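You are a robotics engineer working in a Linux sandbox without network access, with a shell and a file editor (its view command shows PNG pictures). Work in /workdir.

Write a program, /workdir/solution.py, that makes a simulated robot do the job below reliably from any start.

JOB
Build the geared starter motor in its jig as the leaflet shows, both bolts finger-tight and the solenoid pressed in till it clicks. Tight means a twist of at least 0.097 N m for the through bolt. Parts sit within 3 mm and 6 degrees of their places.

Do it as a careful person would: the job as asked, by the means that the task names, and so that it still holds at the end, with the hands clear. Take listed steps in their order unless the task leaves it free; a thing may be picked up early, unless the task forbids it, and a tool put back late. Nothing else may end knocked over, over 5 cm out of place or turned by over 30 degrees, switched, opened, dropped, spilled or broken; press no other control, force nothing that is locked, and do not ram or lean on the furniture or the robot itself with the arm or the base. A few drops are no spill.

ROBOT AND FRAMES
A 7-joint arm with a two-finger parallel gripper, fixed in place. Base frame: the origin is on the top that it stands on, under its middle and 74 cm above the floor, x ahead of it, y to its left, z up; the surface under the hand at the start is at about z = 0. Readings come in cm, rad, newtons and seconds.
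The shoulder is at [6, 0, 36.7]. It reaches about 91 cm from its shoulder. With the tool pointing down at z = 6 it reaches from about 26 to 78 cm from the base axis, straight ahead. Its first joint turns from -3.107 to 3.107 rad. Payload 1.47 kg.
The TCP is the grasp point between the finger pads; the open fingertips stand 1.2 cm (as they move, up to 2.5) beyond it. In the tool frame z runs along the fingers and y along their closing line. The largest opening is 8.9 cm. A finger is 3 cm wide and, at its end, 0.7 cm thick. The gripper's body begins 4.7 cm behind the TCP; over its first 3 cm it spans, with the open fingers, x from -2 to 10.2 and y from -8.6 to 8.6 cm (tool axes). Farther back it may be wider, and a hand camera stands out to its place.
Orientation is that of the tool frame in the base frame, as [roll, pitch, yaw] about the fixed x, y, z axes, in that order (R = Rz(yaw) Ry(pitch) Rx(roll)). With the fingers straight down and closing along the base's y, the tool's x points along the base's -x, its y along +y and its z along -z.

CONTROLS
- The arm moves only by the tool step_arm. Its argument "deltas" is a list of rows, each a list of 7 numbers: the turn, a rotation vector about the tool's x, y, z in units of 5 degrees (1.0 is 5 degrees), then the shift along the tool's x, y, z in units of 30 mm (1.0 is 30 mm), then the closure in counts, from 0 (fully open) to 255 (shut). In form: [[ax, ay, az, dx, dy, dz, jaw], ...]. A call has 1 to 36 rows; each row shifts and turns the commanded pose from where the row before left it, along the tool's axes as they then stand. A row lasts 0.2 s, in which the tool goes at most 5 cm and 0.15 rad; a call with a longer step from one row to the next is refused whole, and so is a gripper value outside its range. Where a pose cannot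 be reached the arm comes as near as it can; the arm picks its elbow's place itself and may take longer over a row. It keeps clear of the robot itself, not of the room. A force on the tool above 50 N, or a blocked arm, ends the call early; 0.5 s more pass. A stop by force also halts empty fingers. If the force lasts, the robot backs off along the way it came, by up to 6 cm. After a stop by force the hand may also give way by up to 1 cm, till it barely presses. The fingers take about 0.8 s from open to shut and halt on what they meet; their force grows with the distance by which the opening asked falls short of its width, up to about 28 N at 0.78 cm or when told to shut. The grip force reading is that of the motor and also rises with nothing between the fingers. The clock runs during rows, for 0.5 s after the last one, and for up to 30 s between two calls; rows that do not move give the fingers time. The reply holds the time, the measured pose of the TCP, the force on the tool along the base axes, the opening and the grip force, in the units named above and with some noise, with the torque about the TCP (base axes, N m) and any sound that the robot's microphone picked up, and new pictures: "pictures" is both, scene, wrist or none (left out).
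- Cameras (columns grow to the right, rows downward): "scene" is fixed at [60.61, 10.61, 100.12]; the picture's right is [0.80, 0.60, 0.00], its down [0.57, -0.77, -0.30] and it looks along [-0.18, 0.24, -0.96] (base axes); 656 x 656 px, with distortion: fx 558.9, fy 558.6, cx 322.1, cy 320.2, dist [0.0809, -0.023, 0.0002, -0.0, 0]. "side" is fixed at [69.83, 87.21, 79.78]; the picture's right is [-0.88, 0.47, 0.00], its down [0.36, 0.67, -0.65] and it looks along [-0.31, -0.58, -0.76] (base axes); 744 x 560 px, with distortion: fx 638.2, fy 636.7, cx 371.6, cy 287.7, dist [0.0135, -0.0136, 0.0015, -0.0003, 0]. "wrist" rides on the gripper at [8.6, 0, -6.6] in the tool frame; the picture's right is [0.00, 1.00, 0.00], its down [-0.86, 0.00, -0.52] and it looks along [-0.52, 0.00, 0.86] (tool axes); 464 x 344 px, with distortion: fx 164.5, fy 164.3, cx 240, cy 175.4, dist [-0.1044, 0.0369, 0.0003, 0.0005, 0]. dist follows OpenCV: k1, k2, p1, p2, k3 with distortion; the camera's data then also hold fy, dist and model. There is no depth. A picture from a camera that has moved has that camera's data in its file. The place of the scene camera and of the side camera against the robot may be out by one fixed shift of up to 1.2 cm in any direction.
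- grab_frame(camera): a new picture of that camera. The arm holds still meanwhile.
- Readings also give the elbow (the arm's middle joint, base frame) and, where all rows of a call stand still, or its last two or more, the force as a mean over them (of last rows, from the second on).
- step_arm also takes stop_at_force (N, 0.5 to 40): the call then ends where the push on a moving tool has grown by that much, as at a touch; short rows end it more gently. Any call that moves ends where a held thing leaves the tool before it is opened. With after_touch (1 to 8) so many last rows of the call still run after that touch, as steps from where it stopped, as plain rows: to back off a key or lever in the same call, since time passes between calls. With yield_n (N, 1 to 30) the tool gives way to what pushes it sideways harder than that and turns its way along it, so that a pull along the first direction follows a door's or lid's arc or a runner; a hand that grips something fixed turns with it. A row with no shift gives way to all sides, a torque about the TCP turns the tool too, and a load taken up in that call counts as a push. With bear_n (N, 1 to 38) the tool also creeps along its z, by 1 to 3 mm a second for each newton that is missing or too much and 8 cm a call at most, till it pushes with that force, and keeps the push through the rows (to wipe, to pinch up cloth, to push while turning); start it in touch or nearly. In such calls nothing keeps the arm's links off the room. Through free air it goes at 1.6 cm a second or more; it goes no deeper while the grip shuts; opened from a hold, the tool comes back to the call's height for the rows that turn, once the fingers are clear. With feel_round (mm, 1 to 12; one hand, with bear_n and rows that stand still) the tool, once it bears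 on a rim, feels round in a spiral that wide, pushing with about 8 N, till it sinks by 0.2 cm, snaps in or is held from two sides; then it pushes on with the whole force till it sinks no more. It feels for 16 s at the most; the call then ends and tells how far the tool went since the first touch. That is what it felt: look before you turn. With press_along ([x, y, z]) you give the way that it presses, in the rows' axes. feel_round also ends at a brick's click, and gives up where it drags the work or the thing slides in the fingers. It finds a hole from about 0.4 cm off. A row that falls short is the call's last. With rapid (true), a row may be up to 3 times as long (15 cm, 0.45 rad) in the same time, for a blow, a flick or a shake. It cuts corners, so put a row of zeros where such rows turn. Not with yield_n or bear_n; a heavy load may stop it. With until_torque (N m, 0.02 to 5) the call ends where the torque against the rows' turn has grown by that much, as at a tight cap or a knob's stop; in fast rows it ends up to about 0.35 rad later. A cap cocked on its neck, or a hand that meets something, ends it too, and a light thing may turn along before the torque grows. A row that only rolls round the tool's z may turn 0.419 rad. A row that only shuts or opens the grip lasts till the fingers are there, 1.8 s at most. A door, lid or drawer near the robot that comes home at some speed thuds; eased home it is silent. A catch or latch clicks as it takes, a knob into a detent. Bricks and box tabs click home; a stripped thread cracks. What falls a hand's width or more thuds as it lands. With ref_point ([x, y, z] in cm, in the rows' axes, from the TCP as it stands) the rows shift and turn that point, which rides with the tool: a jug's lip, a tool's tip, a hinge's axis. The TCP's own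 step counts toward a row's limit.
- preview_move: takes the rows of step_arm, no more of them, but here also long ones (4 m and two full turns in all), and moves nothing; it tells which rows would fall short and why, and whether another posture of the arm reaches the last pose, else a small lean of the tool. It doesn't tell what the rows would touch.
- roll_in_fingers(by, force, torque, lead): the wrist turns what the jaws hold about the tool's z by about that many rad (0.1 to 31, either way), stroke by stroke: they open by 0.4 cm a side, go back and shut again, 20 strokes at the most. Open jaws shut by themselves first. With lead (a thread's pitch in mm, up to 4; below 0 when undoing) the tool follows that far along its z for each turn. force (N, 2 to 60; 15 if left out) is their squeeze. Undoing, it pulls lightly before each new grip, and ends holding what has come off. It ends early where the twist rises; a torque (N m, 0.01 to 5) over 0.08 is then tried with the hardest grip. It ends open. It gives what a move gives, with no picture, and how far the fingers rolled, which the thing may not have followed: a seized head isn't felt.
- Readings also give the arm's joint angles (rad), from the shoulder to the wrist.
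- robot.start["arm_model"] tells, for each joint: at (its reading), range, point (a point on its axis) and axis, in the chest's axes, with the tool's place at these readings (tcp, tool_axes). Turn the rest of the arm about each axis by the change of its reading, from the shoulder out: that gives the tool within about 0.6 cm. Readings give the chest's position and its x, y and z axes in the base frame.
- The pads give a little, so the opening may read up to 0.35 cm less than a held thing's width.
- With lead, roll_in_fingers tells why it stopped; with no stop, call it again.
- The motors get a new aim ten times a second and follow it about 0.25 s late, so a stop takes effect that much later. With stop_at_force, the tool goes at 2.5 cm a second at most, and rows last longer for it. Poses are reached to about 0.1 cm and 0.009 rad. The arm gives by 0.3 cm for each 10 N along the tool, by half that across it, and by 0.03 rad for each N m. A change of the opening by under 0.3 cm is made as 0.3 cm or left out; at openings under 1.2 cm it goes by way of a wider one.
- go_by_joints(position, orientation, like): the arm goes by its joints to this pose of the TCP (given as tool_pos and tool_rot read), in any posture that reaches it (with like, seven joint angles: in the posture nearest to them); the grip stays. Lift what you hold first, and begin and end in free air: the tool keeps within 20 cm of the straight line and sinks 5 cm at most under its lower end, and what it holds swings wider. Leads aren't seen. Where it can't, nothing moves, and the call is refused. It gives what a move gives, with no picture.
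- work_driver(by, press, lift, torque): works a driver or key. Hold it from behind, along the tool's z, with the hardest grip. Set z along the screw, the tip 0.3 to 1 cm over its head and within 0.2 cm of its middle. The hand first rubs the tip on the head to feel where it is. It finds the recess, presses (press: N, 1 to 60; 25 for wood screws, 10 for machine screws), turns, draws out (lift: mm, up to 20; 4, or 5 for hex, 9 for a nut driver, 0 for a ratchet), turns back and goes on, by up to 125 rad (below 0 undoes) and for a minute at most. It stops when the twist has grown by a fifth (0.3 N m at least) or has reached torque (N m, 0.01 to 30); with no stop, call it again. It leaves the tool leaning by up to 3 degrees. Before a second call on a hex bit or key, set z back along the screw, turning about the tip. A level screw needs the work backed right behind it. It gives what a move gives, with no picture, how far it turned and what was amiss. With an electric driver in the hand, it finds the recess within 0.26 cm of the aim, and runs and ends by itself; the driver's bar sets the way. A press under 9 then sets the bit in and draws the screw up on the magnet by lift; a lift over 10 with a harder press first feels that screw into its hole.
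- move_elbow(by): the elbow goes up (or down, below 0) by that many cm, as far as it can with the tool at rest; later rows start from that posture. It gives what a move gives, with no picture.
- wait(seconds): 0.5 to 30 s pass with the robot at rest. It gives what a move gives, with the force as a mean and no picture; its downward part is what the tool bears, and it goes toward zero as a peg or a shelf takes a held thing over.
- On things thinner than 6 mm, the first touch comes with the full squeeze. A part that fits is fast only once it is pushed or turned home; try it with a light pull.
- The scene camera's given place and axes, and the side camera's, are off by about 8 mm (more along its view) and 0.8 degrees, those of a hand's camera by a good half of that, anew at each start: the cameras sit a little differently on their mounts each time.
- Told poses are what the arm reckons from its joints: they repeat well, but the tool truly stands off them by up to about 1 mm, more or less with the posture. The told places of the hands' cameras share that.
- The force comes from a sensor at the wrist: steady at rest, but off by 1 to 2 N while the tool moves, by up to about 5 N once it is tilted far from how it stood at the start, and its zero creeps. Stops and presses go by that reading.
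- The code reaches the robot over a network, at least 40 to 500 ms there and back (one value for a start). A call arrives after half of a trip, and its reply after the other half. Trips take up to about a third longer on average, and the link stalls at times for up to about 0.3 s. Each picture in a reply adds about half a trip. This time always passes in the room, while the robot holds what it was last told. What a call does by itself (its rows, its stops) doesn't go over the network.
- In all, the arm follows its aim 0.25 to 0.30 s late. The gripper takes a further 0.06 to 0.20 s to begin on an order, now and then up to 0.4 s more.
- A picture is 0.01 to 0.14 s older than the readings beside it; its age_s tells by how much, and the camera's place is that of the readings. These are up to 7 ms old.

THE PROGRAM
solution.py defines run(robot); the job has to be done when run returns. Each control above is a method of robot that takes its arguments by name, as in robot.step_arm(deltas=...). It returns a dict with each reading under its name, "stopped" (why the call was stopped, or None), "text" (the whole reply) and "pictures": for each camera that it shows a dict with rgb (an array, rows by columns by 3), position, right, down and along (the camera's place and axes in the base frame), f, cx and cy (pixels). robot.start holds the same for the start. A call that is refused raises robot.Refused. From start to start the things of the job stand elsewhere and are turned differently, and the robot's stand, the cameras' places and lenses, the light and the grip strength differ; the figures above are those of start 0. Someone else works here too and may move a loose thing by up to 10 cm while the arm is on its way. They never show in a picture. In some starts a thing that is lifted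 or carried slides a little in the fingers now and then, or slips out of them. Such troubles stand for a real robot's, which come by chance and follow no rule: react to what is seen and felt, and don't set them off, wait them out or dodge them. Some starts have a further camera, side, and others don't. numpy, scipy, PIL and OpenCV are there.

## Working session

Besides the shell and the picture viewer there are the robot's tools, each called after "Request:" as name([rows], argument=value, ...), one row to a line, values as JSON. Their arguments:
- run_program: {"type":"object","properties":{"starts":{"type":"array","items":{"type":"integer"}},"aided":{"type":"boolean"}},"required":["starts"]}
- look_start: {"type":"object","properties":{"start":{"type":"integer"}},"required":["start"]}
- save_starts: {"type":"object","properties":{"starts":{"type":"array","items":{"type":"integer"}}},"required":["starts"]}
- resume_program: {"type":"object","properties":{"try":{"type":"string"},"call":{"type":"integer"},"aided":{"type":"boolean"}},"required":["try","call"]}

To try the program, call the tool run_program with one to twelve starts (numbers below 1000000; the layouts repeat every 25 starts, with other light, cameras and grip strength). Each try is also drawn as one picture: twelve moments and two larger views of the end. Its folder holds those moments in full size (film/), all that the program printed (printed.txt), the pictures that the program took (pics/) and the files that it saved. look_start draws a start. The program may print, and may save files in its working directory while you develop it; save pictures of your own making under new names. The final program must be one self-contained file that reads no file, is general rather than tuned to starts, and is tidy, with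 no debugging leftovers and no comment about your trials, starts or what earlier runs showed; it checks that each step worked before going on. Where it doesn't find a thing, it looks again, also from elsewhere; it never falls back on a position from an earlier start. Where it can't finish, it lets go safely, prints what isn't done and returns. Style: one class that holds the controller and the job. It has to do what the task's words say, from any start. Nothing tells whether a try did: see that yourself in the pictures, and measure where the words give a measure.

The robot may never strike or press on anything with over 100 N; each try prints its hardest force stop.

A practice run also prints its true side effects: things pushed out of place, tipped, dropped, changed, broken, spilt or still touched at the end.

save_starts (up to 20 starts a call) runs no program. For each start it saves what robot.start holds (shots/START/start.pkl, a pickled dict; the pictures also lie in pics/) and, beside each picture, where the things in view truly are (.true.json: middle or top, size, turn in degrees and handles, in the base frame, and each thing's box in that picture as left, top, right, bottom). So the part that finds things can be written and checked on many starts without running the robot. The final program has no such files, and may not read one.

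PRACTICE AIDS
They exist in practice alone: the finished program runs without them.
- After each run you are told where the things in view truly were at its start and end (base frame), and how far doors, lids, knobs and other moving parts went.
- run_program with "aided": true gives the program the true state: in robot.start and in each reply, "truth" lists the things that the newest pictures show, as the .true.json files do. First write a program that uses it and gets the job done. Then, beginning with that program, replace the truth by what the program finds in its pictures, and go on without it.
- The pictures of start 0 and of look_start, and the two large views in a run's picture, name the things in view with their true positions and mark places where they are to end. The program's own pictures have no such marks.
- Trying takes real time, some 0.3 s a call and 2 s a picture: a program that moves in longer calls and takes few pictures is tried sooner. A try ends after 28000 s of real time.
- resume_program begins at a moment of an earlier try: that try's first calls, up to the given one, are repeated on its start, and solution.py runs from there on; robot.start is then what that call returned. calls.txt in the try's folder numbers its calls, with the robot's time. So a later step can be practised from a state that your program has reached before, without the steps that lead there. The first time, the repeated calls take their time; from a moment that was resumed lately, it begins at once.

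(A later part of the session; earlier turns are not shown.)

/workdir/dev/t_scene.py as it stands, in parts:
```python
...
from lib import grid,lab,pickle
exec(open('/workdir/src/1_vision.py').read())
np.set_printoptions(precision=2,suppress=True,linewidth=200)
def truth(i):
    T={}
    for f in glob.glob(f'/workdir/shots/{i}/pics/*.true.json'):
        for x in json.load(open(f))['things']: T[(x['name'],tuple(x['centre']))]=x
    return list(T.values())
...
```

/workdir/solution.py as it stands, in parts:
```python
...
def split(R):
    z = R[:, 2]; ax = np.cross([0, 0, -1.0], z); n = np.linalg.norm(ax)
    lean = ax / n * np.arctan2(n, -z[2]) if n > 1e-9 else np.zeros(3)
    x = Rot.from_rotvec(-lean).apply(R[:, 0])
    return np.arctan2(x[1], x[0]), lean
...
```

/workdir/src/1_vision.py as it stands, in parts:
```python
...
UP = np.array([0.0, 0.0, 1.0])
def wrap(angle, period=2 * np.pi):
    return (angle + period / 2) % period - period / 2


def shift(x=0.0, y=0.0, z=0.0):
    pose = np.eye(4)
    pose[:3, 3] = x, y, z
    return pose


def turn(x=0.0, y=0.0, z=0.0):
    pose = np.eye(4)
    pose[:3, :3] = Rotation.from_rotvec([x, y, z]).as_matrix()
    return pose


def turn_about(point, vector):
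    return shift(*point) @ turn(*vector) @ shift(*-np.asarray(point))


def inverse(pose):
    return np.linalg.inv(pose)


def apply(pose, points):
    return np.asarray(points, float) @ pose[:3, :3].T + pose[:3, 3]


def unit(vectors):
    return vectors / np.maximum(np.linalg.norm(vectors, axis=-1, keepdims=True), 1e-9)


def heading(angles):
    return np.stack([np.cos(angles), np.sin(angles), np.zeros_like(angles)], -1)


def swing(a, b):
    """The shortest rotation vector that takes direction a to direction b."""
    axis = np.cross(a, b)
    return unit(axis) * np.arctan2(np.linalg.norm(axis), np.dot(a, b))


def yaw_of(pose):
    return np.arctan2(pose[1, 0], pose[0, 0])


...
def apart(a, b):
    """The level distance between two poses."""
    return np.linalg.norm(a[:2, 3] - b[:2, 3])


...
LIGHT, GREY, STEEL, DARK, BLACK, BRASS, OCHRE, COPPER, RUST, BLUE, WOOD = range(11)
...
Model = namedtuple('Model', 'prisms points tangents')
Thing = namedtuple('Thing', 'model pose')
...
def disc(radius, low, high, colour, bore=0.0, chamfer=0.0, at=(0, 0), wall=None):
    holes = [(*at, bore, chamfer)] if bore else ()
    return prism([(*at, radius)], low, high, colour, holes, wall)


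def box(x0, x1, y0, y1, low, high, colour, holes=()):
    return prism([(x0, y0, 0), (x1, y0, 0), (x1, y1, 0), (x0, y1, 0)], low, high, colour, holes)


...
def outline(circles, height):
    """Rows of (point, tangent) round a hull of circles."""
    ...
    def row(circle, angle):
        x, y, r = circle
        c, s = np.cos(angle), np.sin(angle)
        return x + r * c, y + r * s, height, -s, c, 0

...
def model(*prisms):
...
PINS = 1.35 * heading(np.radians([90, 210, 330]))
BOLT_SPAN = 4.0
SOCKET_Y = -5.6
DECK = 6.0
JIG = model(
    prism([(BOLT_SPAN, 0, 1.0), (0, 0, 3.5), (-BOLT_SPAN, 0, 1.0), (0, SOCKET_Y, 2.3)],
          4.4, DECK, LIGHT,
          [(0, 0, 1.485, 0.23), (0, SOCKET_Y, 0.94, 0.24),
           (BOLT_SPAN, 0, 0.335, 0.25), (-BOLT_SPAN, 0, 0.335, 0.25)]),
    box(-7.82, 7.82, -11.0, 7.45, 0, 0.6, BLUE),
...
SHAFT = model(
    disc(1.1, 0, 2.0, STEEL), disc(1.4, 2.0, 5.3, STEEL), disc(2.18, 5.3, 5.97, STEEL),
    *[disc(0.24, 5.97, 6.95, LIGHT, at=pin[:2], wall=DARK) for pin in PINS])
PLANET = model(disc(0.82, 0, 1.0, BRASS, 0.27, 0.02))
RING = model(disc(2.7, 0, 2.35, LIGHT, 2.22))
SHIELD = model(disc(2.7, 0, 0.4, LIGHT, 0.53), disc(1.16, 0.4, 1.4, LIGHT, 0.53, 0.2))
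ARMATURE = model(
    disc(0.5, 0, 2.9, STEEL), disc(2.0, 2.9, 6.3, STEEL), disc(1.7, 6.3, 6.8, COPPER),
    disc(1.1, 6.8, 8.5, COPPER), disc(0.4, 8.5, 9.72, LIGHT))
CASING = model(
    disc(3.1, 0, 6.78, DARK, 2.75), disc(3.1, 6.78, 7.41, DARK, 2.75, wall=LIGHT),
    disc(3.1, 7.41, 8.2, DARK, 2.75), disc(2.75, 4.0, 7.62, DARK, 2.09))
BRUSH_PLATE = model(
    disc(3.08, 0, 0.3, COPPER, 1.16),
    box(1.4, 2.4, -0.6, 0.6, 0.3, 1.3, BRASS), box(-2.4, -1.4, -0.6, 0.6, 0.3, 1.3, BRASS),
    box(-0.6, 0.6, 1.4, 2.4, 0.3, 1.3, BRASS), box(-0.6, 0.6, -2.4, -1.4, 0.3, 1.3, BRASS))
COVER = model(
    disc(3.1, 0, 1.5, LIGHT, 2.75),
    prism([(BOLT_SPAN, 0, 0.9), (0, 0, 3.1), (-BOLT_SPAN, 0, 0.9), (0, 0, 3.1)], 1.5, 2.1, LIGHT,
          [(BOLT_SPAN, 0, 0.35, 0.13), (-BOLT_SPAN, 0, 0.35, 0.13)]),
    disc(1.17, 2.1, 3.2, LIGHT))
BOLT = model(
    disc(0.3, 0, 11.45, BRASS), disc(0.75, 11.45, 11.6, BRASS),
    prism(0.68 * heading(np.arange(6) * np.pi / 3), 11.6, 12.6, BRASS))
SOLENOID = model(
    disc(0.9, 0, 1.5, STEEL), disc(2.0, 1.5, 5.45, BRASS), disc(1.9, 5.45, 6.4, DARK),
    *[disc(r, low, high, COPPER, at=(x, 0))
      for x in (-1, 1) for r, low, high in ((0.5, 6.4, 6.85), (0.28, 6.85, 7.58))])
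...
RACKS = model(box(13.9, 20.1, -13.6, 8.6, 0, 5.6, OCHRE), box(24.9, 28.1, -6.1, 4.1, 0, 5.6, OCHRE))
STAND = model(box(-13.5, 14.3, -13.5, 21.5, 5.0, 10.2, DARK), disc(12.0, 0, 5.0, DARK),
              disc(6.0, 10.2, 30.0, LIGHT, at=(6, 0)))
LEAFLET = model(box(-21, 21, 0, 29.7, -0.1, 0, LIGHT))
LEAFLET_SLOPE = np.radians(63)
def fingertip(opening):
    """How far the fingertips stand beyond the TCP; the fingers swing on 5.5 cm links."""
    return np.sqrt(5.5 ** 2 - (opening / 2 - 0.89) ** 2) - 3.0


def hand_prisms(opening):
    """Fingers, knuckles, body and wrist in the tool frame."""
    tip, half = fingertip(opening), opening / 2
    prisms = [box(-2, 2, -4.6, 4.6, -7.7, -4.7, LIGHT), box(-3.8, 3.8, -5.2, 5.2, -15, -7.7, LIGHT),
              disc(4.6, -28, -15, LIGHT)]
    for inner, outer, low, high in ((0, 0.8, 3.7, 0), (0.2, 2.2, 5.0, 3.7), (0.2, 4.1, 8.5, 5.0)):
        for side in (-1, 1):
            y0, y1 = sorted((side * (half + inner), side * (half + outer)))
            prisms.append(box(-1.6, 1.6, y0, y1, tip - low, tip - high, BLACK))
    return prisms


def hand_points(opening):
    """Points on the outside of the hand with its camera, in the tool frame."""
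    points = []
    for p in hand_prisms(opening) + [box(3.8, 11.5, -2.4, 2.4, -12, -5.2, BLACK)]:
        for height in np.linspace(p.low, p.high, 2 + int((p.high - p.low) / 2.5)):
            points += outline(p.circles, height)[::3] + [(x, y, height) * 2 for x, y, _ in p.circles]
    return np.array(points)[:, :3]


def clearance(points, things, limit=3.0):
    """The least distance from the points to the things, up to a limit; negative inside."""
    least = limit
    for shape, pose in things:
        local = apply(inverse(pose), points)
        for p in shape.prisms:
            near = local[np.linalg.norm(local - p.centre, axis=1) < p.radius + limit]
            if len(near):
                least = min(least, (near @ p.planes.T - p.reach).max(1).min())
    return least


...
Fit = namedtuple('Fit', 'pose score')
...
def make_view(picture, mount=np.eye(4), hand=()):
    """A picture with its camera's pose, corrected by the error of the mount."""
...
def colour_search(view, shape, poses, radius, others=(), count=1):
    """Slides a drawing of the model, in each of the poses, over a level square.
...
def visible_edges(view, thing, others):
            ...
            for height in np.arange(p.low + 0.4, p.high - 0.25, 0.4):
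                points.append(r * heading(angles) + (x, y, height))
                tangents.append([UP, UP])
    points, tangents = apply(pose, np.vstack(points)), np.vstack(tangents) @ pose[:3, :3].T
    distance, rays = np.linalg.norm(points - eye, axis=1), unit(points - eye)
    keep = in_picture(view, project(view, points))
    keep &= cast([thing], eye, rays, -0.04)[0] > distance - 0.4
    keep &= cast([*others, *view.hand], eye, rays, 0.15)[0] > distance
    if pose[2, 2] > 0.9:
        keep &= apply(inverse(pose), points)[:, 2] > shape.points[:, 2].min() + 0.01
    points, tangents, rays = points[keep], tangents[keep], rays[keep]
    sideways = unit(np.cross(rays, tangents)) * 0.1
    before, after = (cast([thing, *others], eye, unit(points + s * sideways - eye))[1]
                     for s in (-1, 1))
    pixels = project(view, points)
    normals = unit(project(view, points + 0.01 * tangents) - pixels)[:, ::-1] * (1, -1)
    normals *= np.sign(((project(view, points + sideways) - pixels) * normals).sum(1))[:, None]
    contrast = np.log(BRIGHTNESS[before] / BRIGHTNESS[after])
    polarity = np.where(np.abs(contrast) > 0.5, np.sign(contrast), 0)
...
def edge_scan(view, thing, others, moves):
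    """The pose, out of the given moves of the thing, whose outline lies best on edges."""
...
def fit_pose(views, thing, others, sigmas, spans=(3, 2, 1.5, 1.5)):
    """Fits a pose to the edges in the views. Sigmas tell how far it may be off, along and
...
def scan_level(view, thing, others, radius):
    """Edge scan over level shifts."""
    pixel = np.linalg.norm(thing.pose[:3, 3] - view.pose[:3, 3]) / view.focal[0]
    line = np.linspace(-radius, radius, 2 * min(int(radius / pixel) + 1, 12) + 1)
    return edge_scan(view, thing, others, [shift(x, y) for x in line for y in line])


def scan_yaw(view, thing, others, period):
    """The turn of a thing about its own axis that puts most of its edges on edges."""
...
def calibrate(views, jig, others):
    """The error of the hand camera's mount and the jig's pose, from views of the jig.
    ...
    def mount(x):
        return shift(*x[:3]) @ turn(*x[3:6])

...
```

View /workdir/dev/a.png

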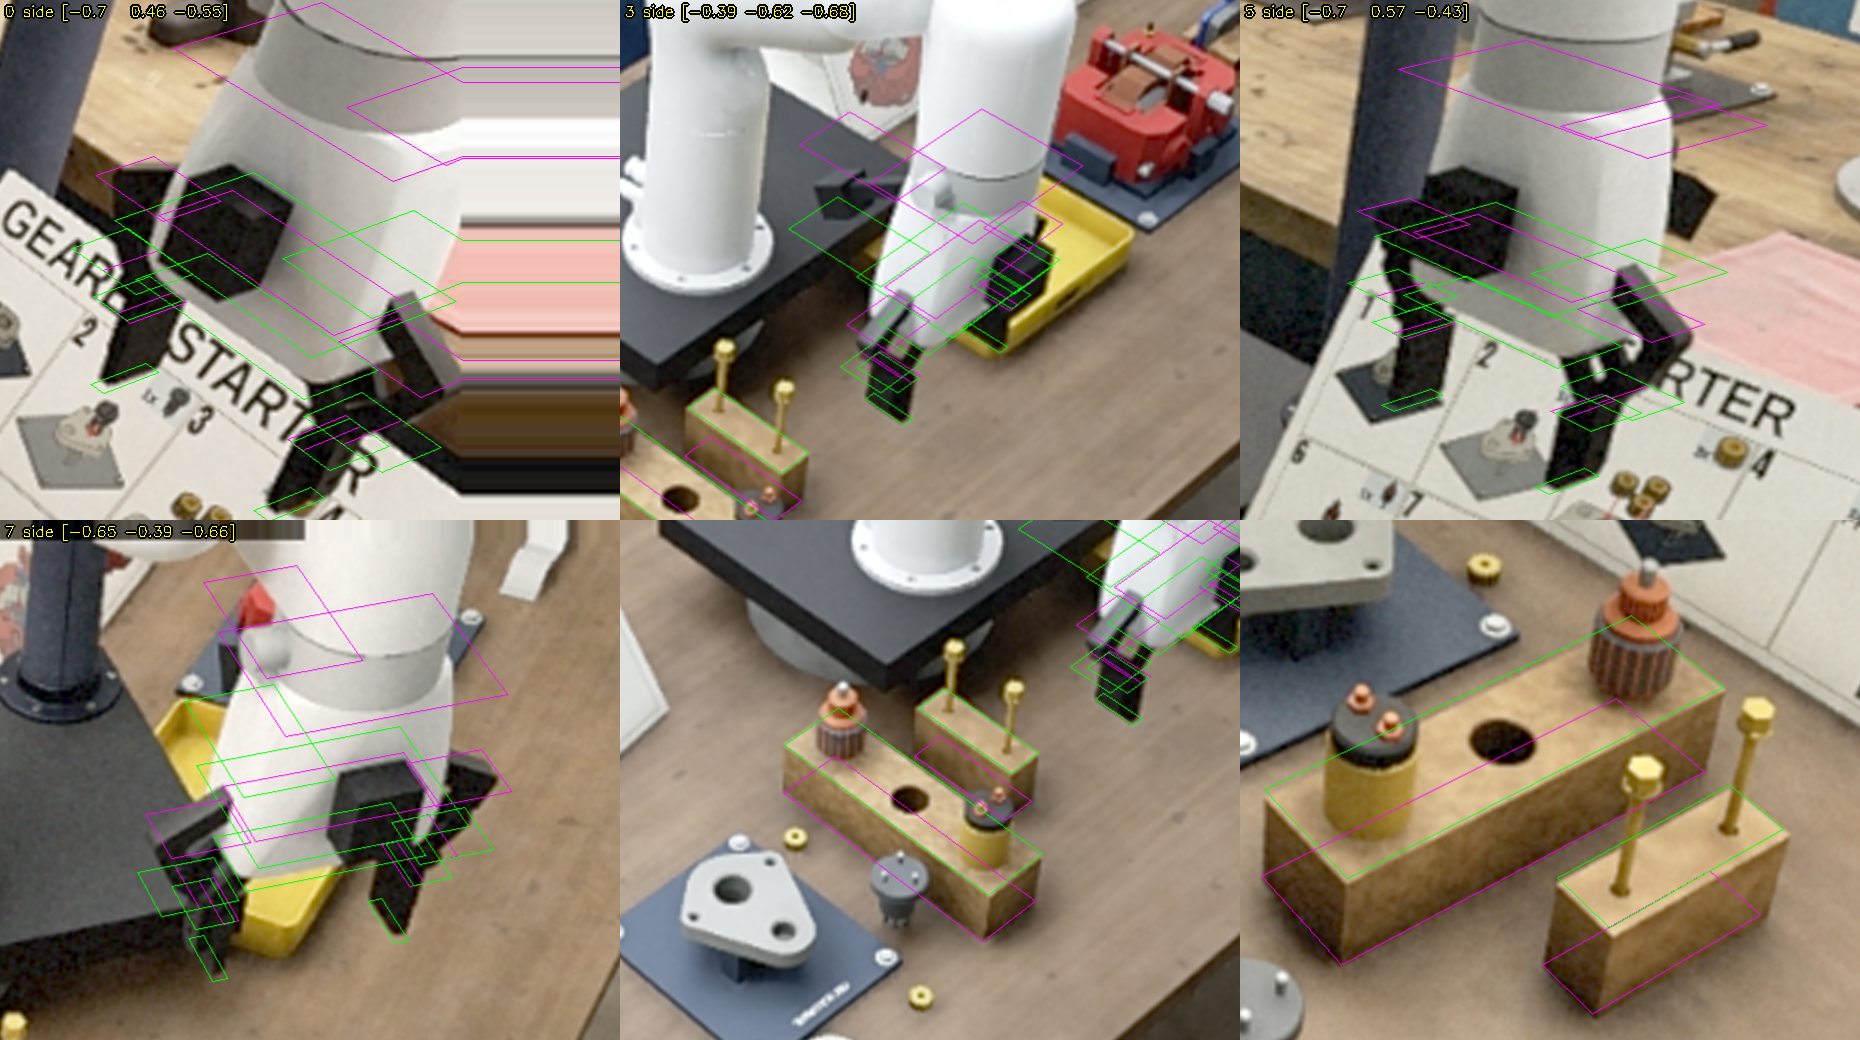

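```bash
cd /workdir; python3 - <<'E'
s=open('src/1_vision.py').read()
a=s.index('def hand_prisms');b=s.index('def clearance')
s=s[:a]+'''def hand_prisms(opening):
    """The fingers, knuckles and palm in the tool frame."""
    tip, half = fingertip(opening), opening / 2
    prisms = [box(-2, 2, -5, 5, -7.7, -4.7, LIGHT)]
    for inner, outer, low, high in ((0, 0.75, 3.7, 0), (0.2, 2.2, 5.0, 3.7), (0.2, 4.1, 8.5, 5.0)):
        for side in (-1, 1):
            y0, y1 = sorted((side * (half + inner), side * (half + outer)))
            prisms.append(box(-1.55, 1.55, y0, y1, tip - low, tip - high, BLACK))
    return prisms


def hand_points(opening):
    """Points on the outside of the hand, its camera and the wrist, in the tool frame."""
    behind = [box(-3.8, 3.8, -5.2, 5.2, -15, -7.7, LIGHT), disc(4.8, -29, -15, LIGHT),
              box(3.8, 11.0, -2.2, 2.2, -12, -5.6, BLACK), box(-6.3, -2, -2.3, 2.3, -13, -7.7, BLACK)]
    points = []
    for p in hand_prisms(opening) + behind:
        stride, rise = (1, 0.7) if p.high > 0 else (3, 2.5)
        for height in np.linspace(p.low, p.high, 2 + int((p.high - p.low) / rise)):
            points += [row[:3] for row in outline(p.circles, height)[::stride]]
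            points += [(x, y, height) for x, y, _ in p.circles]
    return np.array(points)


'''+s[b:]
s=s.replace('''    if pose[2, 2] > 0.9:
        keep &= apply(inverse(pose), points)[:, 2] > shape.points[:, 2].min() + 0.01
''','''    keep &= points[:, 2] > 0.17
''')
s=s.replace("LEAFLET = model(box(-21, 21, 0, 29.7, -0.1, 0, LIGHT))","LEAFLET = model(box(-21, 21, 0.3, 29.7, -0.1, 0, LIGHT))")
open('src/1_vision.py','w').write(s)
E
cat > src/2_job.py <<'E'


# -------------------------------------------------------------------------------- arm

SHOULDER = np.array([6.0, 0.0, 36.7])
WIDEST = 8.88
ROLL_LIMIT = 2.7


def azimuth(point):
    return np.arctan2(point[1] - SHOULDER[1], point[0] - SHOULDER[0])


def pointing_down(point, yaw, lean=0.0):
    """A tool pose with its x along yaw, leaning about the fingers' closing line."""
    return shift(*point) @ turn(z=yaw) @ turn(x=np.pi) @ turn(y=lean)


def polar(tool):
    """Azimuth, radius and height of the tool round the first joint, its yaw and its lean."""
    point = tool[:3, 3]
    local = turn(z=-azimuth(point)) @ tool
    lean = swing(-UP, local[:3, 2])
    return np.r_[azimuth(point), np.linalg.norm(point[:2] - SHOULDER[:2]), point[2],
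                 yaw_of(turn(*-lean) @ local), lean]


def from_polar(values):
    return (shift(*SHOULDER[:2]) @ turn(z=values[0]) @ shift(values[1], 0, values[2])
            @ turn(*values[4:]) @ pointing_down((0, 0, 0), values[3]))


def reachable(tool):
    """Whether the arm gets there with its elbow up and its last joint off its stops."""
    inward = unit(apply(inverse(tool), SHOULDER) * (1, 1, 0))
    wrist = apply(tool, 7.6 * inward - 24.7 * UP)
    roll = max(abs(np.arctan2(inward[1], -inward[0])), abs(polar(tool)[3]))
    return 14.0 < np.linalg.norm(wrist - SHOULDER) < 64.3 and roll < ROLL_LIMIT


def raised(pose, by):
    return shift(z=by) @ pose


# -------------------------------------------------------------------------------- job

# folds: the turns by which a part is the same in its place (0: round)
# width, flats: its width between the fingers, and the directions in which they may close
# tips, offset: the fingertips' height over its foot, and its place along the fingers' width
# seat, lead: the height of its foot in the jig, and from how far over that it is guided
Part = namedtuple('Part', 'name model folds width flats tips offset seat lead')
SQUARE, HEXAGON = np.arange(4) * np.pi / 2, np.arange(6) * np.pi / 3
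PARTS = {part.name: part for part in (
    Part('drive shaft', SHAFT, 3, 4.4, None, 5.42, 0.0, 0.8, 5.2),
    *[Part(f'planet gear {n}', PLANET, 0, 1.6, None, 0.25, 0.7, 6.8, 1.0) for n in (1, 2, 3)],
    Part('ring gear', RING, 0, 5.4, None, 0.8, 0.0, DECK, 1.9),
    Part('gear shield', SHIELD, 0, 2.35, None, 0.58, 0.0, 8.4, 0.2),
    Part('armature', ARMATURE, 0, 2.2, None, 7.0, 0.0, 6.9, 2.9),
    Part('field casing', CASING, 0, 6.2, None, 5.8, 0.0, DECK, 10.8),
    Part('brush plate', BRUSH_PLATE, 4, 4.8, SQUARE, 0.48, 0.0, 14.2, 2.6),
    Part('end cover', COVER, 2, 2.35, None, 2.28, 0.0, 14.5, 2.3),
    *[Part(f'through bolt {n}', BOLT, 0, 1.2, HEXAGON, 11.75, 0.0, 5.0, 11.6) for n in (1, 2)],
    Part('solenoid', SOLENOID, 2, 4.0, None, 4.0, -0.4, 4.5, 1.5))}
RACK_PLACES = {'armature': (16.96, 5.32, 2.7), 'solenoid': (16.96, -10.28, 4.1),
               'through bolt 1': (26.46, 2.22, 0.0), 'through bolt 2': (26.46, -4.18, 0.0)}
CARRY_HEIGHT = 9.8


class Trouble(Exception):
    """A step did not work."""


class StarterBuilder:
    """Moves the arm, keeps track of the things on the bench and does the job."""

    def __init__(self, robot):
        self.robot = robot
        self.jaw = 0
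        self.mount = np.eye(4)
        self.jig = None
        self.fixed = [Thing(STAND, np.eye(4))]
        self.loose = {}
        self.built = {}
        self.held = None
        self.in_hand = None
        self.note(robot.start)

    # ---- moving

    def note(self, reply):
        self.reply = reply
        self.tool = shift(*reply['tool_pos'])
        self.tool[:3, :3] = Rotation.from_euler('xyz', reply['tool_rot']).as_matrix()
        self.opening = reply['grip_width']
        return reply

    def step(self, rows, **options):
        return self.note(self.robot.step_arm(deltas=rows, **options))

    def still(self, count=1, **options):
        return self.step([[0, 0, 0, 0, 0, 0, self.jaw]] * count, **options)

    def follow(self, path, speed=18.0, **options):
        """Goes through the poses in straight lines. Returns whether it got to the end."""
        rows, last = [], self.tool
        for pose in path:
            spin = Rotation.from_matrix(last[:3, :3].T @ pose[:3, :3]).as_rotvec()
            way = pose[:3, 3] - last[:3, 3]
            count = int(max(np.linalg.norm(way) / (0.2 * speed), np.linalg.norm(spin) / 0.14)) + 1
            for i in range(count):
                axes = (last @ turn(*spin * i / count))[:3, :3]
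                rows.append([*(np.degrees(spin) / 5 / count).tolist(),
                             *(way @ axes / 3 / count).tolist(), self.jaw])
            last = pose
        return not any(self.step(rows[i:i + 36], **options)['stopped']
                       for i in range(0, len(rows), 36))

    def settle(self, pose):
        """Takes out what is left of a move's error."""
        for _ in range(3):
            error = inverse(pose) @ self.tool
            if (np.linalg.norm(error[:3, 3]) < 0.035
                    and Rotation.from_matrix(error[:3, :3]).magnitude() < 0.005):
                break
            self.follow([pose], 5.0)

    def travel(self, goal):
        """Goes to a pose over everything that is known to stand on the bench."""
        start, end = polar(self.tool), polar(goal)
        change = end - start
        length = np.hypot(change[0] * max(start[1], end[1]), change[1])
        spin = abs(change[0] + change[3]) + np.linalg.norm(change[4:])
        path = []
        if length > 0.6 or spin > 0.08:
            points, things = self.moving_points(), self.things()
            path = [from_polar(values) for values in
                    np.linspace(start, end, int(max(length / 3, spin / 0.13)) + 2)]
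            heights = np.array([self.free_height(pose, points, things) for pose in path])
            heights = np.max([heights, np.r_[heights[1:], 0], np.r_[0, heights[:-1]]], 0)
            heights = np.maximum(heights, np.linspace(start[2], end[2], len(path)))
            heights = np.minimum(np.maximum.accumulate(heights),
                                 np.maximum.accumulate(heights[::-1])[::-1])
            path = [raised(pose, height - pose[2, 3]) for pose, height in zip(path, heights)]
        if not self.follow(path + [goal]):
            raise Trouble('the arm was stopped on its way')

    @staticmethod
    def free_height(tool, points, things):
        points = apply(tool, points)
        lift = CARRY_HEIGHT - points[:, 2].min()
        while tool[2, 3] + lift < 40 and clearance(points + lift * UP, things, 1.6) < 1.5:
            lift += 1.0
        return tool[2, 3] + lift

    def moving_points(self):
        points = hand_points(self.opening)
        if self.held:
            points = np.vstack([points, apply(self.in_hand, self.held.model.points[::2])])
        return points

    def grip(self, opening):
        self.jaw = int(np.clip(round((WIDEST - opening) / 0.03497), 0, 255))
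        self.still(2)

    def raise_elbow(self, pose):
        """Goes to a pose in free air in the plain posture, with the elbow on top."""
        angle, _, _, yaw = polar(pose)[:4]
        self.note(self.robot.go_by_joints(
            position=pose[:3, 3].tolist(), like=[float(angle), 0, 0, 2.2, 0, 1, float(-yaw)],
            orientation=Rotation.from_matrix(pose[:3, :3]).as_euler('xyz').tolist()))

    # ---- seeing

    def things(self, but=None, jig=None):
        """Everything known on the bench, but for one part."""
        jig = self.jig if jig is None else jig
        poses = {**self.loose, **{name: jig @ pose for name, pose in self.built.items()}}
        things = [Thing(PARTS[name].model, pose) for name, pose in poses.items() if name != but]
        if jig is not None and but != 'jig':
            things.append(Thing(JIG, jig))
        return self.fixed + things

    def look(self):
        picture = self.still(pictures='wrist')['pictures']['wrist']
        fingers = Thing(Model(hand_prisms(self.opening), None, None), self.tool)
        return make_view(picture, self.mount, [fingers])

    def overview(self, camera='scene'):
        return make_view(self.robot.grab_frame(camera=camera)['pictures'][camera])

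    @staticmethod
    def spot_jig(view, poses, radius):
        best = Fit(None, 0.0)
        for rough in colour_search(view, JIG, poses, radius, count=2):
            pose = scan_level(view, Thing(JIG, rough.pose), [], 1.0)
            fit = fit_pose([view], Thing(JIG, pose), [], [2, 2, 2, 0, 0, 0.2], (6, 4, 3, 2, 1.5, 1.5))
            if rough.score > 0.4 and fit.score > max(best.score, 0.6):
                best = fit
        return best.pose

    def find_jig(self):
        """Finds the jig with the scene camera, swinging the arm aside if it is in the way."""
        self.follow([raised(self.tool, max(0, 36 - self.tool[2, 3]))])
        poses = [shift(30, 0) @ turn(z=a) @ shift(0, 1.8) for a in np.arange(36) * np.pi / 18]
        for angle in (None, -0.9, 0.9, 0.0):
            if angle is not None:
                self.travel(from_polar([angle, 28, 38, 0, 0, 0, 0]))
            self.jig = self.spot_jig(self.overview(), poses, 65)
            if self.jig is not None:
                self.jig[2, 3] = 0
                return
        raise Trouble('the jig was not found')

    def calibrate_hand_camera(self):
        """Looks at the jig from all round to learn how the hand's camera sits on its mount."""
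        def over_jig(yaw, height, back):
            yaw += azimuth(self.jig[:3, 3])
            return pointing_down(apply(self.jig, (0, -2, height)) - back * heading(yaw), yaw)

        self.travel(over_jig(0, 36, 0))
        self.raise_elbow(over_jig(0, 36, 0))
        self.park()
        self.survey(self.aligned_overview())
        views, points = [], hand_points(self.opening)
        for yaw, height, back in ((2.1, 22, 2), (2.1, 13, 5), (0.7, 13, 0), (0, 22, 6),
                                  (-0.7, 13, 5), (-2.1, 13, 0), (-2.1, 22, 6)):
            pose = over_jig(yaw, height, back)
            while pose[2, 3] < 36 and clearance(apply(pose, points), self.things(), 4.0) < 3.5:
                pose = raised(pose, 1.0)
            self.travel(pose)
            view = self.look()
            seen = self.spot_jig(view, [self.jig], 5)
            if seen is not None:
                views.append((view, seen))
        if len(views) < 4:
            raise Trouble('the hand camera does not see the jig')
        self.mount, jig, error = calibrate(views, self.jig, [])
        if error > 0.6:
            raise Trouble('the views of the jig do not agree')
        correction = jig @ inverse(self.jig)
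        self.jig = jig
        self.loose = {name: correction @ pose for name, pose in self.loose.items()}
        self.fixed[1:] = [Thing(shape, correction @ pose) for shape, pose in self.fixed[1:]]

    def park(self):
        """Draws the arm back out of the scene camera's view of the bench."""
        self.travel(from_polar([azimuth(self.jig[:3, 3]), 24, 38, 0, 0, 0, 0]))

    def aligned_overview(self, camera='scene'):
        """A picture from a fixed camera, whose place is corrected by where it shows the jig."""
        view = self.overview(camera)
        seen = self.spot_jig(view, [self.jig], 5)
        return view if seen is None else view._replace(pose=self.jig @ inverse(seen) @ view.pose)

    def find_leaflet(self, view):
        poses = [self.jig @ shift(0, 16) @ turn(z=a) @ turn(x=LEAFLET_SLOPE)
                 for a in np.radians(np.arange(-24, 25, 4))]
        pose = colour_search(view, LEAFLET, poses, 18)[0].pose
        line = np.arange(-2, 2.1, 0.25)
        turns = [turn_about(pose[:3, 3], (0, 0, a)) for a in np.arange(-0.16, 0.16, 0.01)]
        moves = [shift(x, y) @ spin for spin in turns for x in line for y in line]
        return Thing(LEAFLET, edge_scan(view, Thing(LEAFLET, pose), [], moves))

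    @staticmethod
    def candidates(view, part, pose, radius, others, count):
        """Places round a pose where the view seems to show the part standing."""
        period = 2 * np.pi / (len(part.flats) if part.flats is not None else max(part.folds, 1))
        keyed = bool(part.folds) or part.flats is not None
        poses = [pose @ turn(z=a) for a in (np.arange(0, period, 0.27) if keyed else [0])]
        fits = []
        for rough in colour_search(view, part.model, poses, radius, others, count):
            if rough.score < 0.35:
                continue
            found = scan_level(view, Thing(part.model, rough.pose), others, 0.4)
            if keyed:
                found = scan_yaw(view, Thing(part.model, found), others, period)
            fit = fit_pose([view], Thing(part.model, found), others,
                           [1, 1, 0.02, 0, 0, 0.3 * keyed], (2.5, 1.5, 1.5))
            if fit.score > 0.5:
                fits.append(Fit(fit.pose, fit.score * rough.score))
        return fits

    def survey(self, view):
        """Finds the leaflet and the loose parts in a picture of the whole bench."""
        self.fixed[1:] = [Thing(RACKS, self.jig), self.find_leaflet(view)]
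        self.loose = {name: self.jig @ shift(*place) for name, place in RACK_PLACES.items()}
        for kind in ('end cover', 'brush plate', 'gear shield', 'field casing', 'ring gear',
                     'drive shaft', 'planet gear'):
            names = [name for name in PARTS if name.startswith(kind)]
            fits = [fit for x in (-32, -10, 12, 34) for y in (-16, 6) for fit in self.candidates(
                view, PARTS[names[0]], self.jig @ shift(x, y), 11.5, self.things(), len(names) + 1)]
            for fit in sorted(fits, key=lambda fit: -fit.score):
                if names and fit.score > 0.3 and clearance(fit.pose[None, :3, 3] + 0.2 * UP, self.things()) > 0.3:
                    self.loose[names.pop(0)] = raised(fit.pose, -fit.pose[2, 3])

    def see_jig(self, view):
        """The jig's pose as it appears from the arm's present posture."""
        others = self.things(but='jig')
        if self.held:
            others.append(Thing(self.held.model, self.tool @ self.in_hand))
        fit = fit_pose([view], Thing(JIG, self.jig), others, [0.2, 0.2, 0.2, 0, 0, 0.01])
        if fit.score < 0.5:
            raise Trouble('the jig is not seen in its place')
        return fit.pose

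    # ---- picking up

    def seat_of(self, part):
        """Where the part belongs, in the jig's frame."""
        number = int(part.name[-1]) - 1 if part.name[-1].isdigit() else 0
        x = y = 0.0
        if part.model is PLANET:
            x, y, _ = apply(self.built['drive shaft'], PINS[number] + 6.95 * UP)
        elif part.model is BOLT:
            x = BOLT_SPAN * (1 - 2 * number)
        elif part.model is SOLENOID:
            y = SOCKET_Y
        return shift(x, y, part.seat)

    def plan_place(self, part, in_hand):
        """The part's seat, turned so that the hand has the most room, and that room."""
        seat, things = self.seat_of(part), self.things(but=part.name)
        points = hand_points(part.width + 0.8)
        best = Fit(None, -np.inf)
        count = part.folds or 24
        for angle in np.arange(count) * 2 * np.pi / count:
            tool = self.jig @ seat @ turn(z=angle) @ inverse(in_hand)
            if reachable(tool) and reachable(raised(tool, part.lead + 2)):
                room = clearance(apply(raised(tool, 0.25), points), things, 1.0)
                score = room - 0.02 * abs(polar(tool)[3])
                if score > best.score:
                    best = Fit(seat @ turn(z=angle), score)
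        return best

    def plan_grasp(self, part, pose):
        """The tool pose that takes the part with the most room and the least lean."""
        things, points = self.things(but=part.name), hand_points(part.width + 1.6)
        outward = azimuth(pose[:3, 3])
        if part.flats is not None:
            yaws = yaw_of(pose) + part.flats
        elif part.model is SOLENOID:
            yaws = yaw_of(pose) + SQUARE[1::2]
        else:
            yaws = outward + np.arange(24) * np.pi / 12
        options = []
        for degrees in (0, 6, 12, 18, 24, 30, 35, 40, 45, 50):
            for lean in {np.radians(degrees), -np.radians(degrees)}:
                along = part.offset if degrees < 10 else -np.sign(lean) * min(1.35, 0.9 + degrees / 80)
                height = part.tips + abs(np.sin(lean)) * (1.5 + np.sign(lean) * along)
                for yaw in yaws:
                    tool = (pointing_down(apply(pose, height * UP), yaw, lean)
                            @ shift(-along, 0, -fingertip(part.width)))
                    if not all(reachable(raised(tool, up)) for up in (0, 4, 8, 12)):
                        continue
                    room = min(clearance(apply(raised(tool, up), points), things, 1.5)
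                               for up in (0, 3, 6))
                    score = (room + 4 * min(room, 0.5) - 3 * abs(lean)
                             - 0.12 * abs(wrap(yaw - outward))
                             - 0.1 * abs(polar(tool)[3] - polar(self.tool)[3]))
                    if room > 0.1:
                        options.append(Fit(tool, score))
            if options and max(fit.score for fit in options) > 3.0 - 3 * np.radians(degrees):
                break
        for option in sorted(options, key=lambda fit: -fit.score):
            if self.plan_place(part, inverse(option.pose) @ pose).score > 0:
                return option.pose
        raise Trouble(f'the hand cannot get at the {part.name}')

    def locate(self, view, part):
        pose, others = self.loose[part.name], self.things(but=part.name)
        for radius, count in ((2.5, 1), (13, 4)):
            fits = [fit for fit in self.candidates(view, part, pose, radius, others, count)
                    if fit.score > 0.33]
            if fits:
                found = max(fits, key=lambda fit: fit.score).pose
                return raised(found, pose[2, 3] - found[2, 3])
        raise Trouble(f'the {part.name} is not where it was')

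    def pick(self, part):
        hover = part.model.points[:, 2].max() - part.tips + 5
        keyed = bool(part.folds) or part.flats is not None
        self.jaw = int((WIDEST - part.width - 1.6) / 0.03497)
        for _ in range(4):
            expected = self.loose[part.name]
            self.travel(raised(self.plan_grasp(part, expected), hover))
            above = self.look()
            pose = self.loose[part.name] = self.locate(above, part)
            grasp = self.plan_grasp(part, pose)
            if apart(grasp, self.tool) < 1.5 and abs(wrap(yaw_of(grasp) - yaw_of(self.tool))) < 0.3:
                break
        self.follow([raised(grasp, hover - 4)], 10.0)
        self.settle(raised(grasp, hover - 4))
        if not self.follow([grasp], 2.5, stop_at_force=6):
            raise Trouble(f'the fingers met something beside the {part.name}')
        fit = fit_pose([above, self.look()], Thing(part.model, pose), self.things(but=part.name),
                       [0.3, 0.3, 0.1, 0, 0, 0.1 * keyed])
        if fit.score < 0.5:
            raise Trouble(f'the {part.name} is not between the fingers')
        self.grip(-1)
        self.still(2)
        if abs(self.opening - part.width + 0.15) > 0.45:
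            raise Trouble(f'the fingers did not close on the {part.name}')
        self.held, self.in_hand = part, inverse(self.tool) @ fit.pose
        del self.loose[part.name]
        self.see_held(self.look())
        self.follow([raised(self.tool, 1.0)], 3.0)
        self.follow([raised(self.tool, 6.0)], 8.0)

    def see_held(self, view):
        part = self.held
        keyed = bool(part.folds) or part.flats is not None
        fit = fit_pose([view], Thing(part.model, self.tool @ self.in_hand), [],
                       [0.2, 0.2, 0.015, 0.01, 0.01, 0.1 * keyed], (4, 3, 2, 1.5, 1.5))
        if fit.score < 0.45:
            raise Trouble(f'the {part.name} is not seen in the fingers')
        self.in_hand = inverse(self.tool) @ fit.pose

    # ---- putting in

    def place(self, part):
        seat = self.plan_place(part, self.in_hand).pose
        self.travel(raised(self.jig @ seat @ inverse(self.in_hand), part.lead + 1.5))
        view = self.look()
        self.see_held(view)
        home = self.see_jig(view) @ seat @ inverse(self.in_hand)
        self.follow([raised(home, part.lead + 0.5)], 5.0)
        self.settle(raised(home, part.lead + 0.5))
        self.follow([raised(home, -0.6)], 1.2, stop_at_force=4)
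        self.still(2)
        self.look()
        self.grip(part.width + 0.8)
        self.held = None
        self.built[part.name] = seat
        self.follow([raised(self.tool, part.model.points[:, 2].max() - part.tips + 2.5)], 6.0)
        view = self.look()
        jig = self.see_jig(view)
        fit = fit_pose([view], Thing(part.model, jig @ seat), self.things(part.name, jig),
                       [0.3, 0.3, 0.3, 0.02, 0.02, 0.1 * bool(part.folds)], (4, 3, 2, 1.5, 1.5))
        self.built[part.name] = inverse(jig) @ fit.pose

    def build(self):
        self.find_jig()
        self.calibrate_hand_camera()
        for part in list(PARTS.values())[:10]:
            self.pick(part)
            self.place(part)


def run(robot):
    StarterBuilder(robot).build()
E
cat > dev/harness.py <<'E'


# ================================================================== DEV HARNESS
import pickle, traceback, functools, os, time
np.set_printoptions(precision=3, suppress=True, linewidth=220)
_SKIP = ('t', 'tool_pos', 'tool_rot', 'wrist_force', 'torque', 'grip_width', 'gripper_force', 'joint angles', 'elbow', 'chest position', 'chest axes', 'taken', 'mean force')
_G = dict(n=0, truth=None, b=None, views=[], pic=0)
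def _p6(T):
    l = swing(UP, T[:3, 2]); return np.r_[T[:3, 3], np.degrees(l[:2]), np.degrees(yaw_of(turn(*-l) @ T))].round(2)
class _Log:
    def __init__(s, r): s.r = r; s.start = r.start; s.Refused = r.Refused
    def __getattr__(s, name):
        f = getattr(s.r, name)
        def g(**k):
            try: o = f(**k)
            except s.Refused as e:
                print('   REFUSED', name, e); _G['n'] += 1; raise
            _G['n'] += 1
            if o.get('pictures'): _G['pic'] = _G['n']
            if o.get('truth') and o.get('pictures'): _G['truth'] = o['truth']
            a = {x: (len(y) if x == 'deltas' else np.round(y, 2).tolist() if isinstance(y, (list, float)) else y) for x, y in k.items() if x not in ('like', 'position', 'orientation')}
            ex = [l for l in o['text'].split('\n') if l.split(':')[0] not in _SKIP and not l.startswith('joints allow')]
            if 'tool_pos' in o:
                print(f"  #{_G['n']} t{o['t']} {name[:4]}", *[f'{x[:4]}={y}' for x, y in a.items()], 'p', o['tool_pos'], 'F', o['wrist_force'], 'Tz', o['torque'][2], 'w', o['grip_width'], o['gripper_force'], 'q357', [round(o['joint angles'][i], 1) for i in (2, 4, 6)], *ex)
            else: print(f"  #{_G['n']}", name, a, *ex)
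            return o
        return g
def _wrapf(name, after):
    f = globals()[name]
    @functools.wraps(f)
    def g(*a, **k):
        r = f(*a, **k); after(r, *a, **k); return r
    globals()[name] = g
def _wrapm(name, after=None, before=None):
    f = getattr(StarterBuilder, name, None)
    if f is None: return
    def g(s, *a, **k):
        if before: before(s, *a, **k)
        try: r = f(s, *a, **k)
        except Trouble as e:
            if not getattr(e, 'told', 0): print('!! TROUBLE in', name, ':', e); e.told = 1
            raise
        if after: after(s, r, *a, **k)
        return r
    setattr(StarterBuilder, name, g)
def _mname(m):
    return next((p.name.rstrip(' 123') for p in PARTS.values() if p.model is m), 'jig' if m is JIG else '?')
def _fit_after(r, views, thing, others, sigmas, *a, **k):
    if views[0].focal[0] > 300: return
    n = _mname(thing.model); tr = ''
    c = apply(r.pose, (0, 0, thing.model.points[:, 2].max() / 2))
    T = [t for t in (_G['truth'] or []) if t['name'] == n]
    if T:
        t = min(T, key=lambda t: np.linalg.norm(c - t['centre'])); tr = f"truth {t['centre']} foot {t['foot_top_z'][0]} yaw {t['yaw']} tilt {t['tilt']}"
    print(f"    fit {n} {r.score:.2f}", _p6(r.pose), 'd', (r.pose[:3, 3] - thing.pose[:3, 3]).round(2), tr)
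    _G['views'].append((_G['pic'], n, r.pose, r.score))
_wrapf('fit_pose', _fit_after)
_wrapf('calibrate', lambda r, *a: print('CAL mount', r[0][:3, 3], Rotation.from_matrix(r[0][:3, :3]).as_rotvec(), 'jig', _p6(r[1]), 'err', round(r[2], 3)))
_PICS = {}
def _state(s):
    d = {k: (v.copy() if isinstance(v, (dict, set, list)) else v) for k, v in s.__dict__.items() if k not in ('robot', 'reply', 'fixed', 'held')}
    d['fixed'] = [t.pose for t in s.fixed]; d['held'] = s.held and s.held.name
    return d
def _keep(s, v, *a, **k):
    _PICS[_G['n']] = dict(pose=v.pose, focal=v.focal, centre=v.centre, dist=v.dist, png=cv2.imencode('.png', v.image.astype(np.uint8))[1], wrist=bool(v.hand), state=_state(s), truth=_G['truth'])
_wrapm('look', _keep); _wrapm('overview', _keep)
_STATES = {}
def _mark(tag):
    def f(s, part=None, *a, **k):
        print(f"== {tag} {part.name if part else ''} after call {_G['n']}"); _STATES[_G['n']] = _state(s)
    return f
for _n in ('pick', 'screw', 'press_home', 'put_back', 'search', 'set_upright'): _wrapm(_n, before=_mark(_n))
_wrapm('place', lambda s, r, part, *a: print('BUILT', part.name, _p6(s.built[part.name]) if part.name in s.built else None), _mark('place'))
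_wrapm('see_held', lambda s, r, *a, **k: print('    in hand', _p6(turn(x=np.pi) @ s.in_hand)))
_wrapm('plan_grasp', lambda s, r, *a, **k: print('    grasp', polar(r)))
_wrapm('survey', lambda s, r, *a, **k: print('SURVEY', {n: _p6(p)[[0, 1, 5]].round(1).tolist() for n, p in s.loose.items()}, 'leaflet', _p6(s.fixed[-1].pose)))
def _restore(b, d):
    d = dict(d); b.held = PARTS.get(d.pop('held')); d.pop('tool'); d.pop('opening')
    b.fixed = [Thing(m, p) for m, p in zip((STAND, RACKS, LEAFLET), d.pop('fixed'))]; b.__dict__.update(d)
def _main(b): b.build()
def run(robot):
    b = StarterBuilder(_Log(robot)); _G['b'] = b; t0 = time.process_time()
    try: _main(b)
    except Exception: print('!! CRASH', traceback.format_exc())
    finally:
        pickle.dump(dict(pics=_PICS, fits=_G['views'], states=_STATES), open('dbg.pkl', 'wb'))
    print('END cpu', round(time.process_time() - t0)); print(' ' * 3000)
E
cat > mk.sh <<'E'
#!/bin/bash
cd /workdir; cat src/1_vision.py src/2_job.py > solution.py
if [ "$1" = dev ]; then cat dev/harness.py >> solution.py; [ -n "$2" ] && cat "$2" >> solution.py; fi
python3 -c "import ast;ast.parse(open('/workdir/solution.py').read())"
E
chmod +x mk.sh; cat > dev/t_plan.py <<'E'
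from t_scene import *
exec(open('/workdir/src/2_job.py').read())
class R: pass
for i in map(int,sys.argv[1:]):
    t0=time.time()
    r=R();r.start=pickle.load(open(f'/workdir/shots/{i}/start.pkl','rb'));T=truth(i)
    r.grab_frame=lambda camera:r.start
    b=StarterBuilder(r)
    a=[x for x in T if x['name']=='armature'][0];b.jig=shift(*a['centre'][:2])@turn(z=np.radians(a['yaw']))@shift(-16.96,-5.32)
    b.survey(b.aligned_overview());t1=time.time()-t0
    out=[]
    for x in T:
        if x['name']=='leaflet':
            q=b.fixed[-1].pose;out.append('L%s'%np.r_[(inverse(shift(*x['centre'][:2])@turn(z=np.radians(x['yaw'])))@q)[:2,3],np.degrees(wrap(yaw_of(q)-np.radians(x['yaw'])))].round(1))
    for n,p in PARTS.items():
        if n not in b.loose: out.append('MISSING '+n);b.built[n]=b.seat_of(p);continue
        e=min(np.linalg.norm(b.loose[n][:2,3]-x['centre'][:2]) for x in T if n.startswith(x['name']))
        if e>.6: out.append(f'OFF {n} {e:.1f}')
        try:
            g=b.plan_grasp(p,b.loose[n]);pl=b.plan_place(p,inverse(g)@b.loose[n]);q=polar(g)
            room=clearance(apply(g,hand_points(p.width+1.6)),b.things(n))
            if np.linalg.norm(q[4:])>.01 or room<.8: out.append(f'{n[:5]}{n[-1]} r{q[1]:.0f} lean{np.degrees(np.linalg.norm(q[4:])):.0f} y{q[3]:.1f} c{room:.1f}/{pl.score:.2f}')
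        except Trouble as e: out.append('FAIL '+n+str(polar(b.loose[n])[1].round(1)))
        b.built[n]=b.seat_of(p);del b.loose[n]
    print(i,' | '.join(out),round(t1),round(time.time()-t0))
E
cd dev; python3 t_plan.py $(seq 0 24)
```

```text
0 L[-0.1 -9.8  0.4] | drivet r75 lean12 y-0.0 c3.0/0.56 | plane3 r33 lean12 y1.8 c0.2/0.50 | gear d r18 lean12 y-0.8 c1.7/0.90 | fieldg r14 lean18 y-0.0 c3.0/1.00 3 8
1 L[-0.1 -9.7 -0.6] | plane2 r42 lean6 y0.5 c0.8/0.53 | plane3 r25 lean12 y2.3 c1.2/0.53 | end cr r19 lean6 y-0.0 c2.0/0.98 3 8
2 L[-0.1 -9.7 -0.4] | plane1 r50 lean24 y0.5 c1.1/0.48 | plane3 r38 lean12 y1.8 c0.3/0.50 | fieldg r17 lean12 y0.0 c2.1/1.00 | end cr r21 lean6 y0.0 c2.9/0.98 3 10
3 plane2 r27 lean12 y-0.5 c0.2/0.48 | gear d r72 lean6 y-0.0 c3.0/0.91 | armate r21 lean6 y0.0 c3.0/1.00 | throu1 r15 lean18 y0.2 c1.9/0.38 | throu2 r21 lean6 y-0.0 c3.0/0.47 3 8
4 L[ 0.1 -9.6 -0.3] | MISSING planet gear 3 | throu1 r17 lean12 y0.1 c3.0/0.38 3 6
5 L[-0.1 -9.8  0.4] | plane3 r38 lean18 y1.6 c0.6/0.52 | fieldg r20 lean6 y-0.5 c2.1/1.00 3 7
6 FAIL planet gear 324.5 | fieldg r13 lean24 y-0.0 c2.6/1.00 3 7
7 plane2 r72 lean6 y0.0 c2.8/0.13 | throu1 r17 lean12 y0.1 c3.0/0.38 4 7
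8 L[-0.1 -9.6 -0.4] | plane1 r73 lean6 y-0.0 c2.5/0.63 | fieldg r82 lean30 y0.0 c3.0/1.00 3 5
9 L[-0.2 -7.8  1.3] | plane2 r46 lean12 y0.5 c0.3/0.49 | OFF planet gear 3 20.4 | plane3 r64 lean12 y-1.8 c1.1/0.48 | end cr r15 lean18 y-0.0 c3.0/0.98 4 10
10 plane1 r52 lean6 y-2.6 c0.7/0.51 | FAIL planet gear 339.0 4 9
11 L[-0.2 -9.9 -0.2] | plane1 r75 lean12 y0.0 c3.0/0.49 | MISSING brush plate 3 6
12 L[-0.  -9.9 -0.7] | plane1 r45 lean12 y-0.0 c1.7/0.49 | FAIL planet gear 323.4 | armate r20 lean6 y-0.0 c2.7/1.00 | end cr r76 lean12 y0.0 c3.0/0.98 | throu1 r17 lean12 y-0.3 c3.0/0.38 2 7
13 L[ -0.  -10.   -0.7] | plane1 r79 lean24 y0.0 c2.3/0.48 | plane3 r56 lean12 y0.8 c0.3/0.47 | ring r r77 lean18 y0.0 c3.0/1.00 | brushe r71 lean6 y0.1 c3.0/0.84 | end cr r83 lean35 y0.0 c3.0/0.97 2 7
14 L[ 0.3 -9.7  0.4] | plane3 r40 lean0 y2.4 c0.7/0.17 | ring r r82 lean40 y0.0 c3.0/0.90 | brushe r76 lean12 y-0.1 c3.0/0.83 | end cr r76 lean18 y0.0 c3.0/0.99 2 6
15 plane2 r80 lean24 y0.0 c3.0/0.51 | armate r22 lean6 y-0.0 c3.0/1.00 | MISSING field casing | throu1 r20 lean6 y0.8 c3.0/0.43 3 6
16 L[ 0.1 -8.3  0.1] | plane3 r47 lean6 y-0.8 c0.3/0.11 | gear d r76 lean12 y0.0 c3.0/0.90 | end cr r80 lean24 y-0.0 c3.0/0.98 4 8
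17 L[ 0.1 -9.8  0.1] | plane1 r47 lean12 y-0.5 c1.0/0.49 | plane2 r72 lean6 y-0.0 c2.6/0.12 | plane3 r43 lean24 y-0.3 c0.1/0.45 | armate r20 lean6 y-0.0 c2.7/1.00 | throu1 r17 lean12 y-0.3 c3.0/0.38 2 9
18 L[-0.1 -9.8 -0.6] | plane3 r30 lean12 y2.3 c0.5/0.49 | brushe r72 lean6 y0.5 c3.0/0.84 4 9
19 plane3 r47 lean12 y0.5 c0.9/0.44 | brushe r77 lean24 y0.6 c3.0/0.82 4 9
20 plane1 r30 lean18 y-0.5 c1.1/0.51 | fieldg r76 lean12 y-0.0 c3.0/1.00 | end cr r77 lean18 y-0.0 c3.0/0.99 | throu1 r21 lean6 y-0.0 c3.0/0.43 3 7
21 plane1 r60 lean12 y0.8 c0.9/0.49 | MISSING gear shield | brushe r52 lean12 y0.3 c1.1/0.84 | end cr r79 lean24 y-0.0 c3.0/1.00 4 8
22 L[-0.  -9.7 -1.1] | plane1 r49 lean12 y-0.3 c1.9/0.49 | gear d r72 lean6 y0.0 c3.0/0.91 | end cr r72 lean6 y-0.0 c3.0/1.00 4 7
23 plane3 r39 lean0 y1.3 c0.5/0.33 | gear d r76 lean12 y-0.0 c3.0/0.90 | armate r20 lean6 y-0.0 c2.7/1.00 | throu1 r17 lean12 y-0.3 c3.0/0.38 3 8
24 L[ 0.1 -9.   0.2] | ring r r49 lean6 y0.5 c1.3/1.00 | gear d r82 lean35 y-0.0 c3.0/0.88 | fieldg r75 lean12 y0.0 c3.0/1.00 | end cr r81 lean30 y0.0 c3.0/1.00 3 6
```

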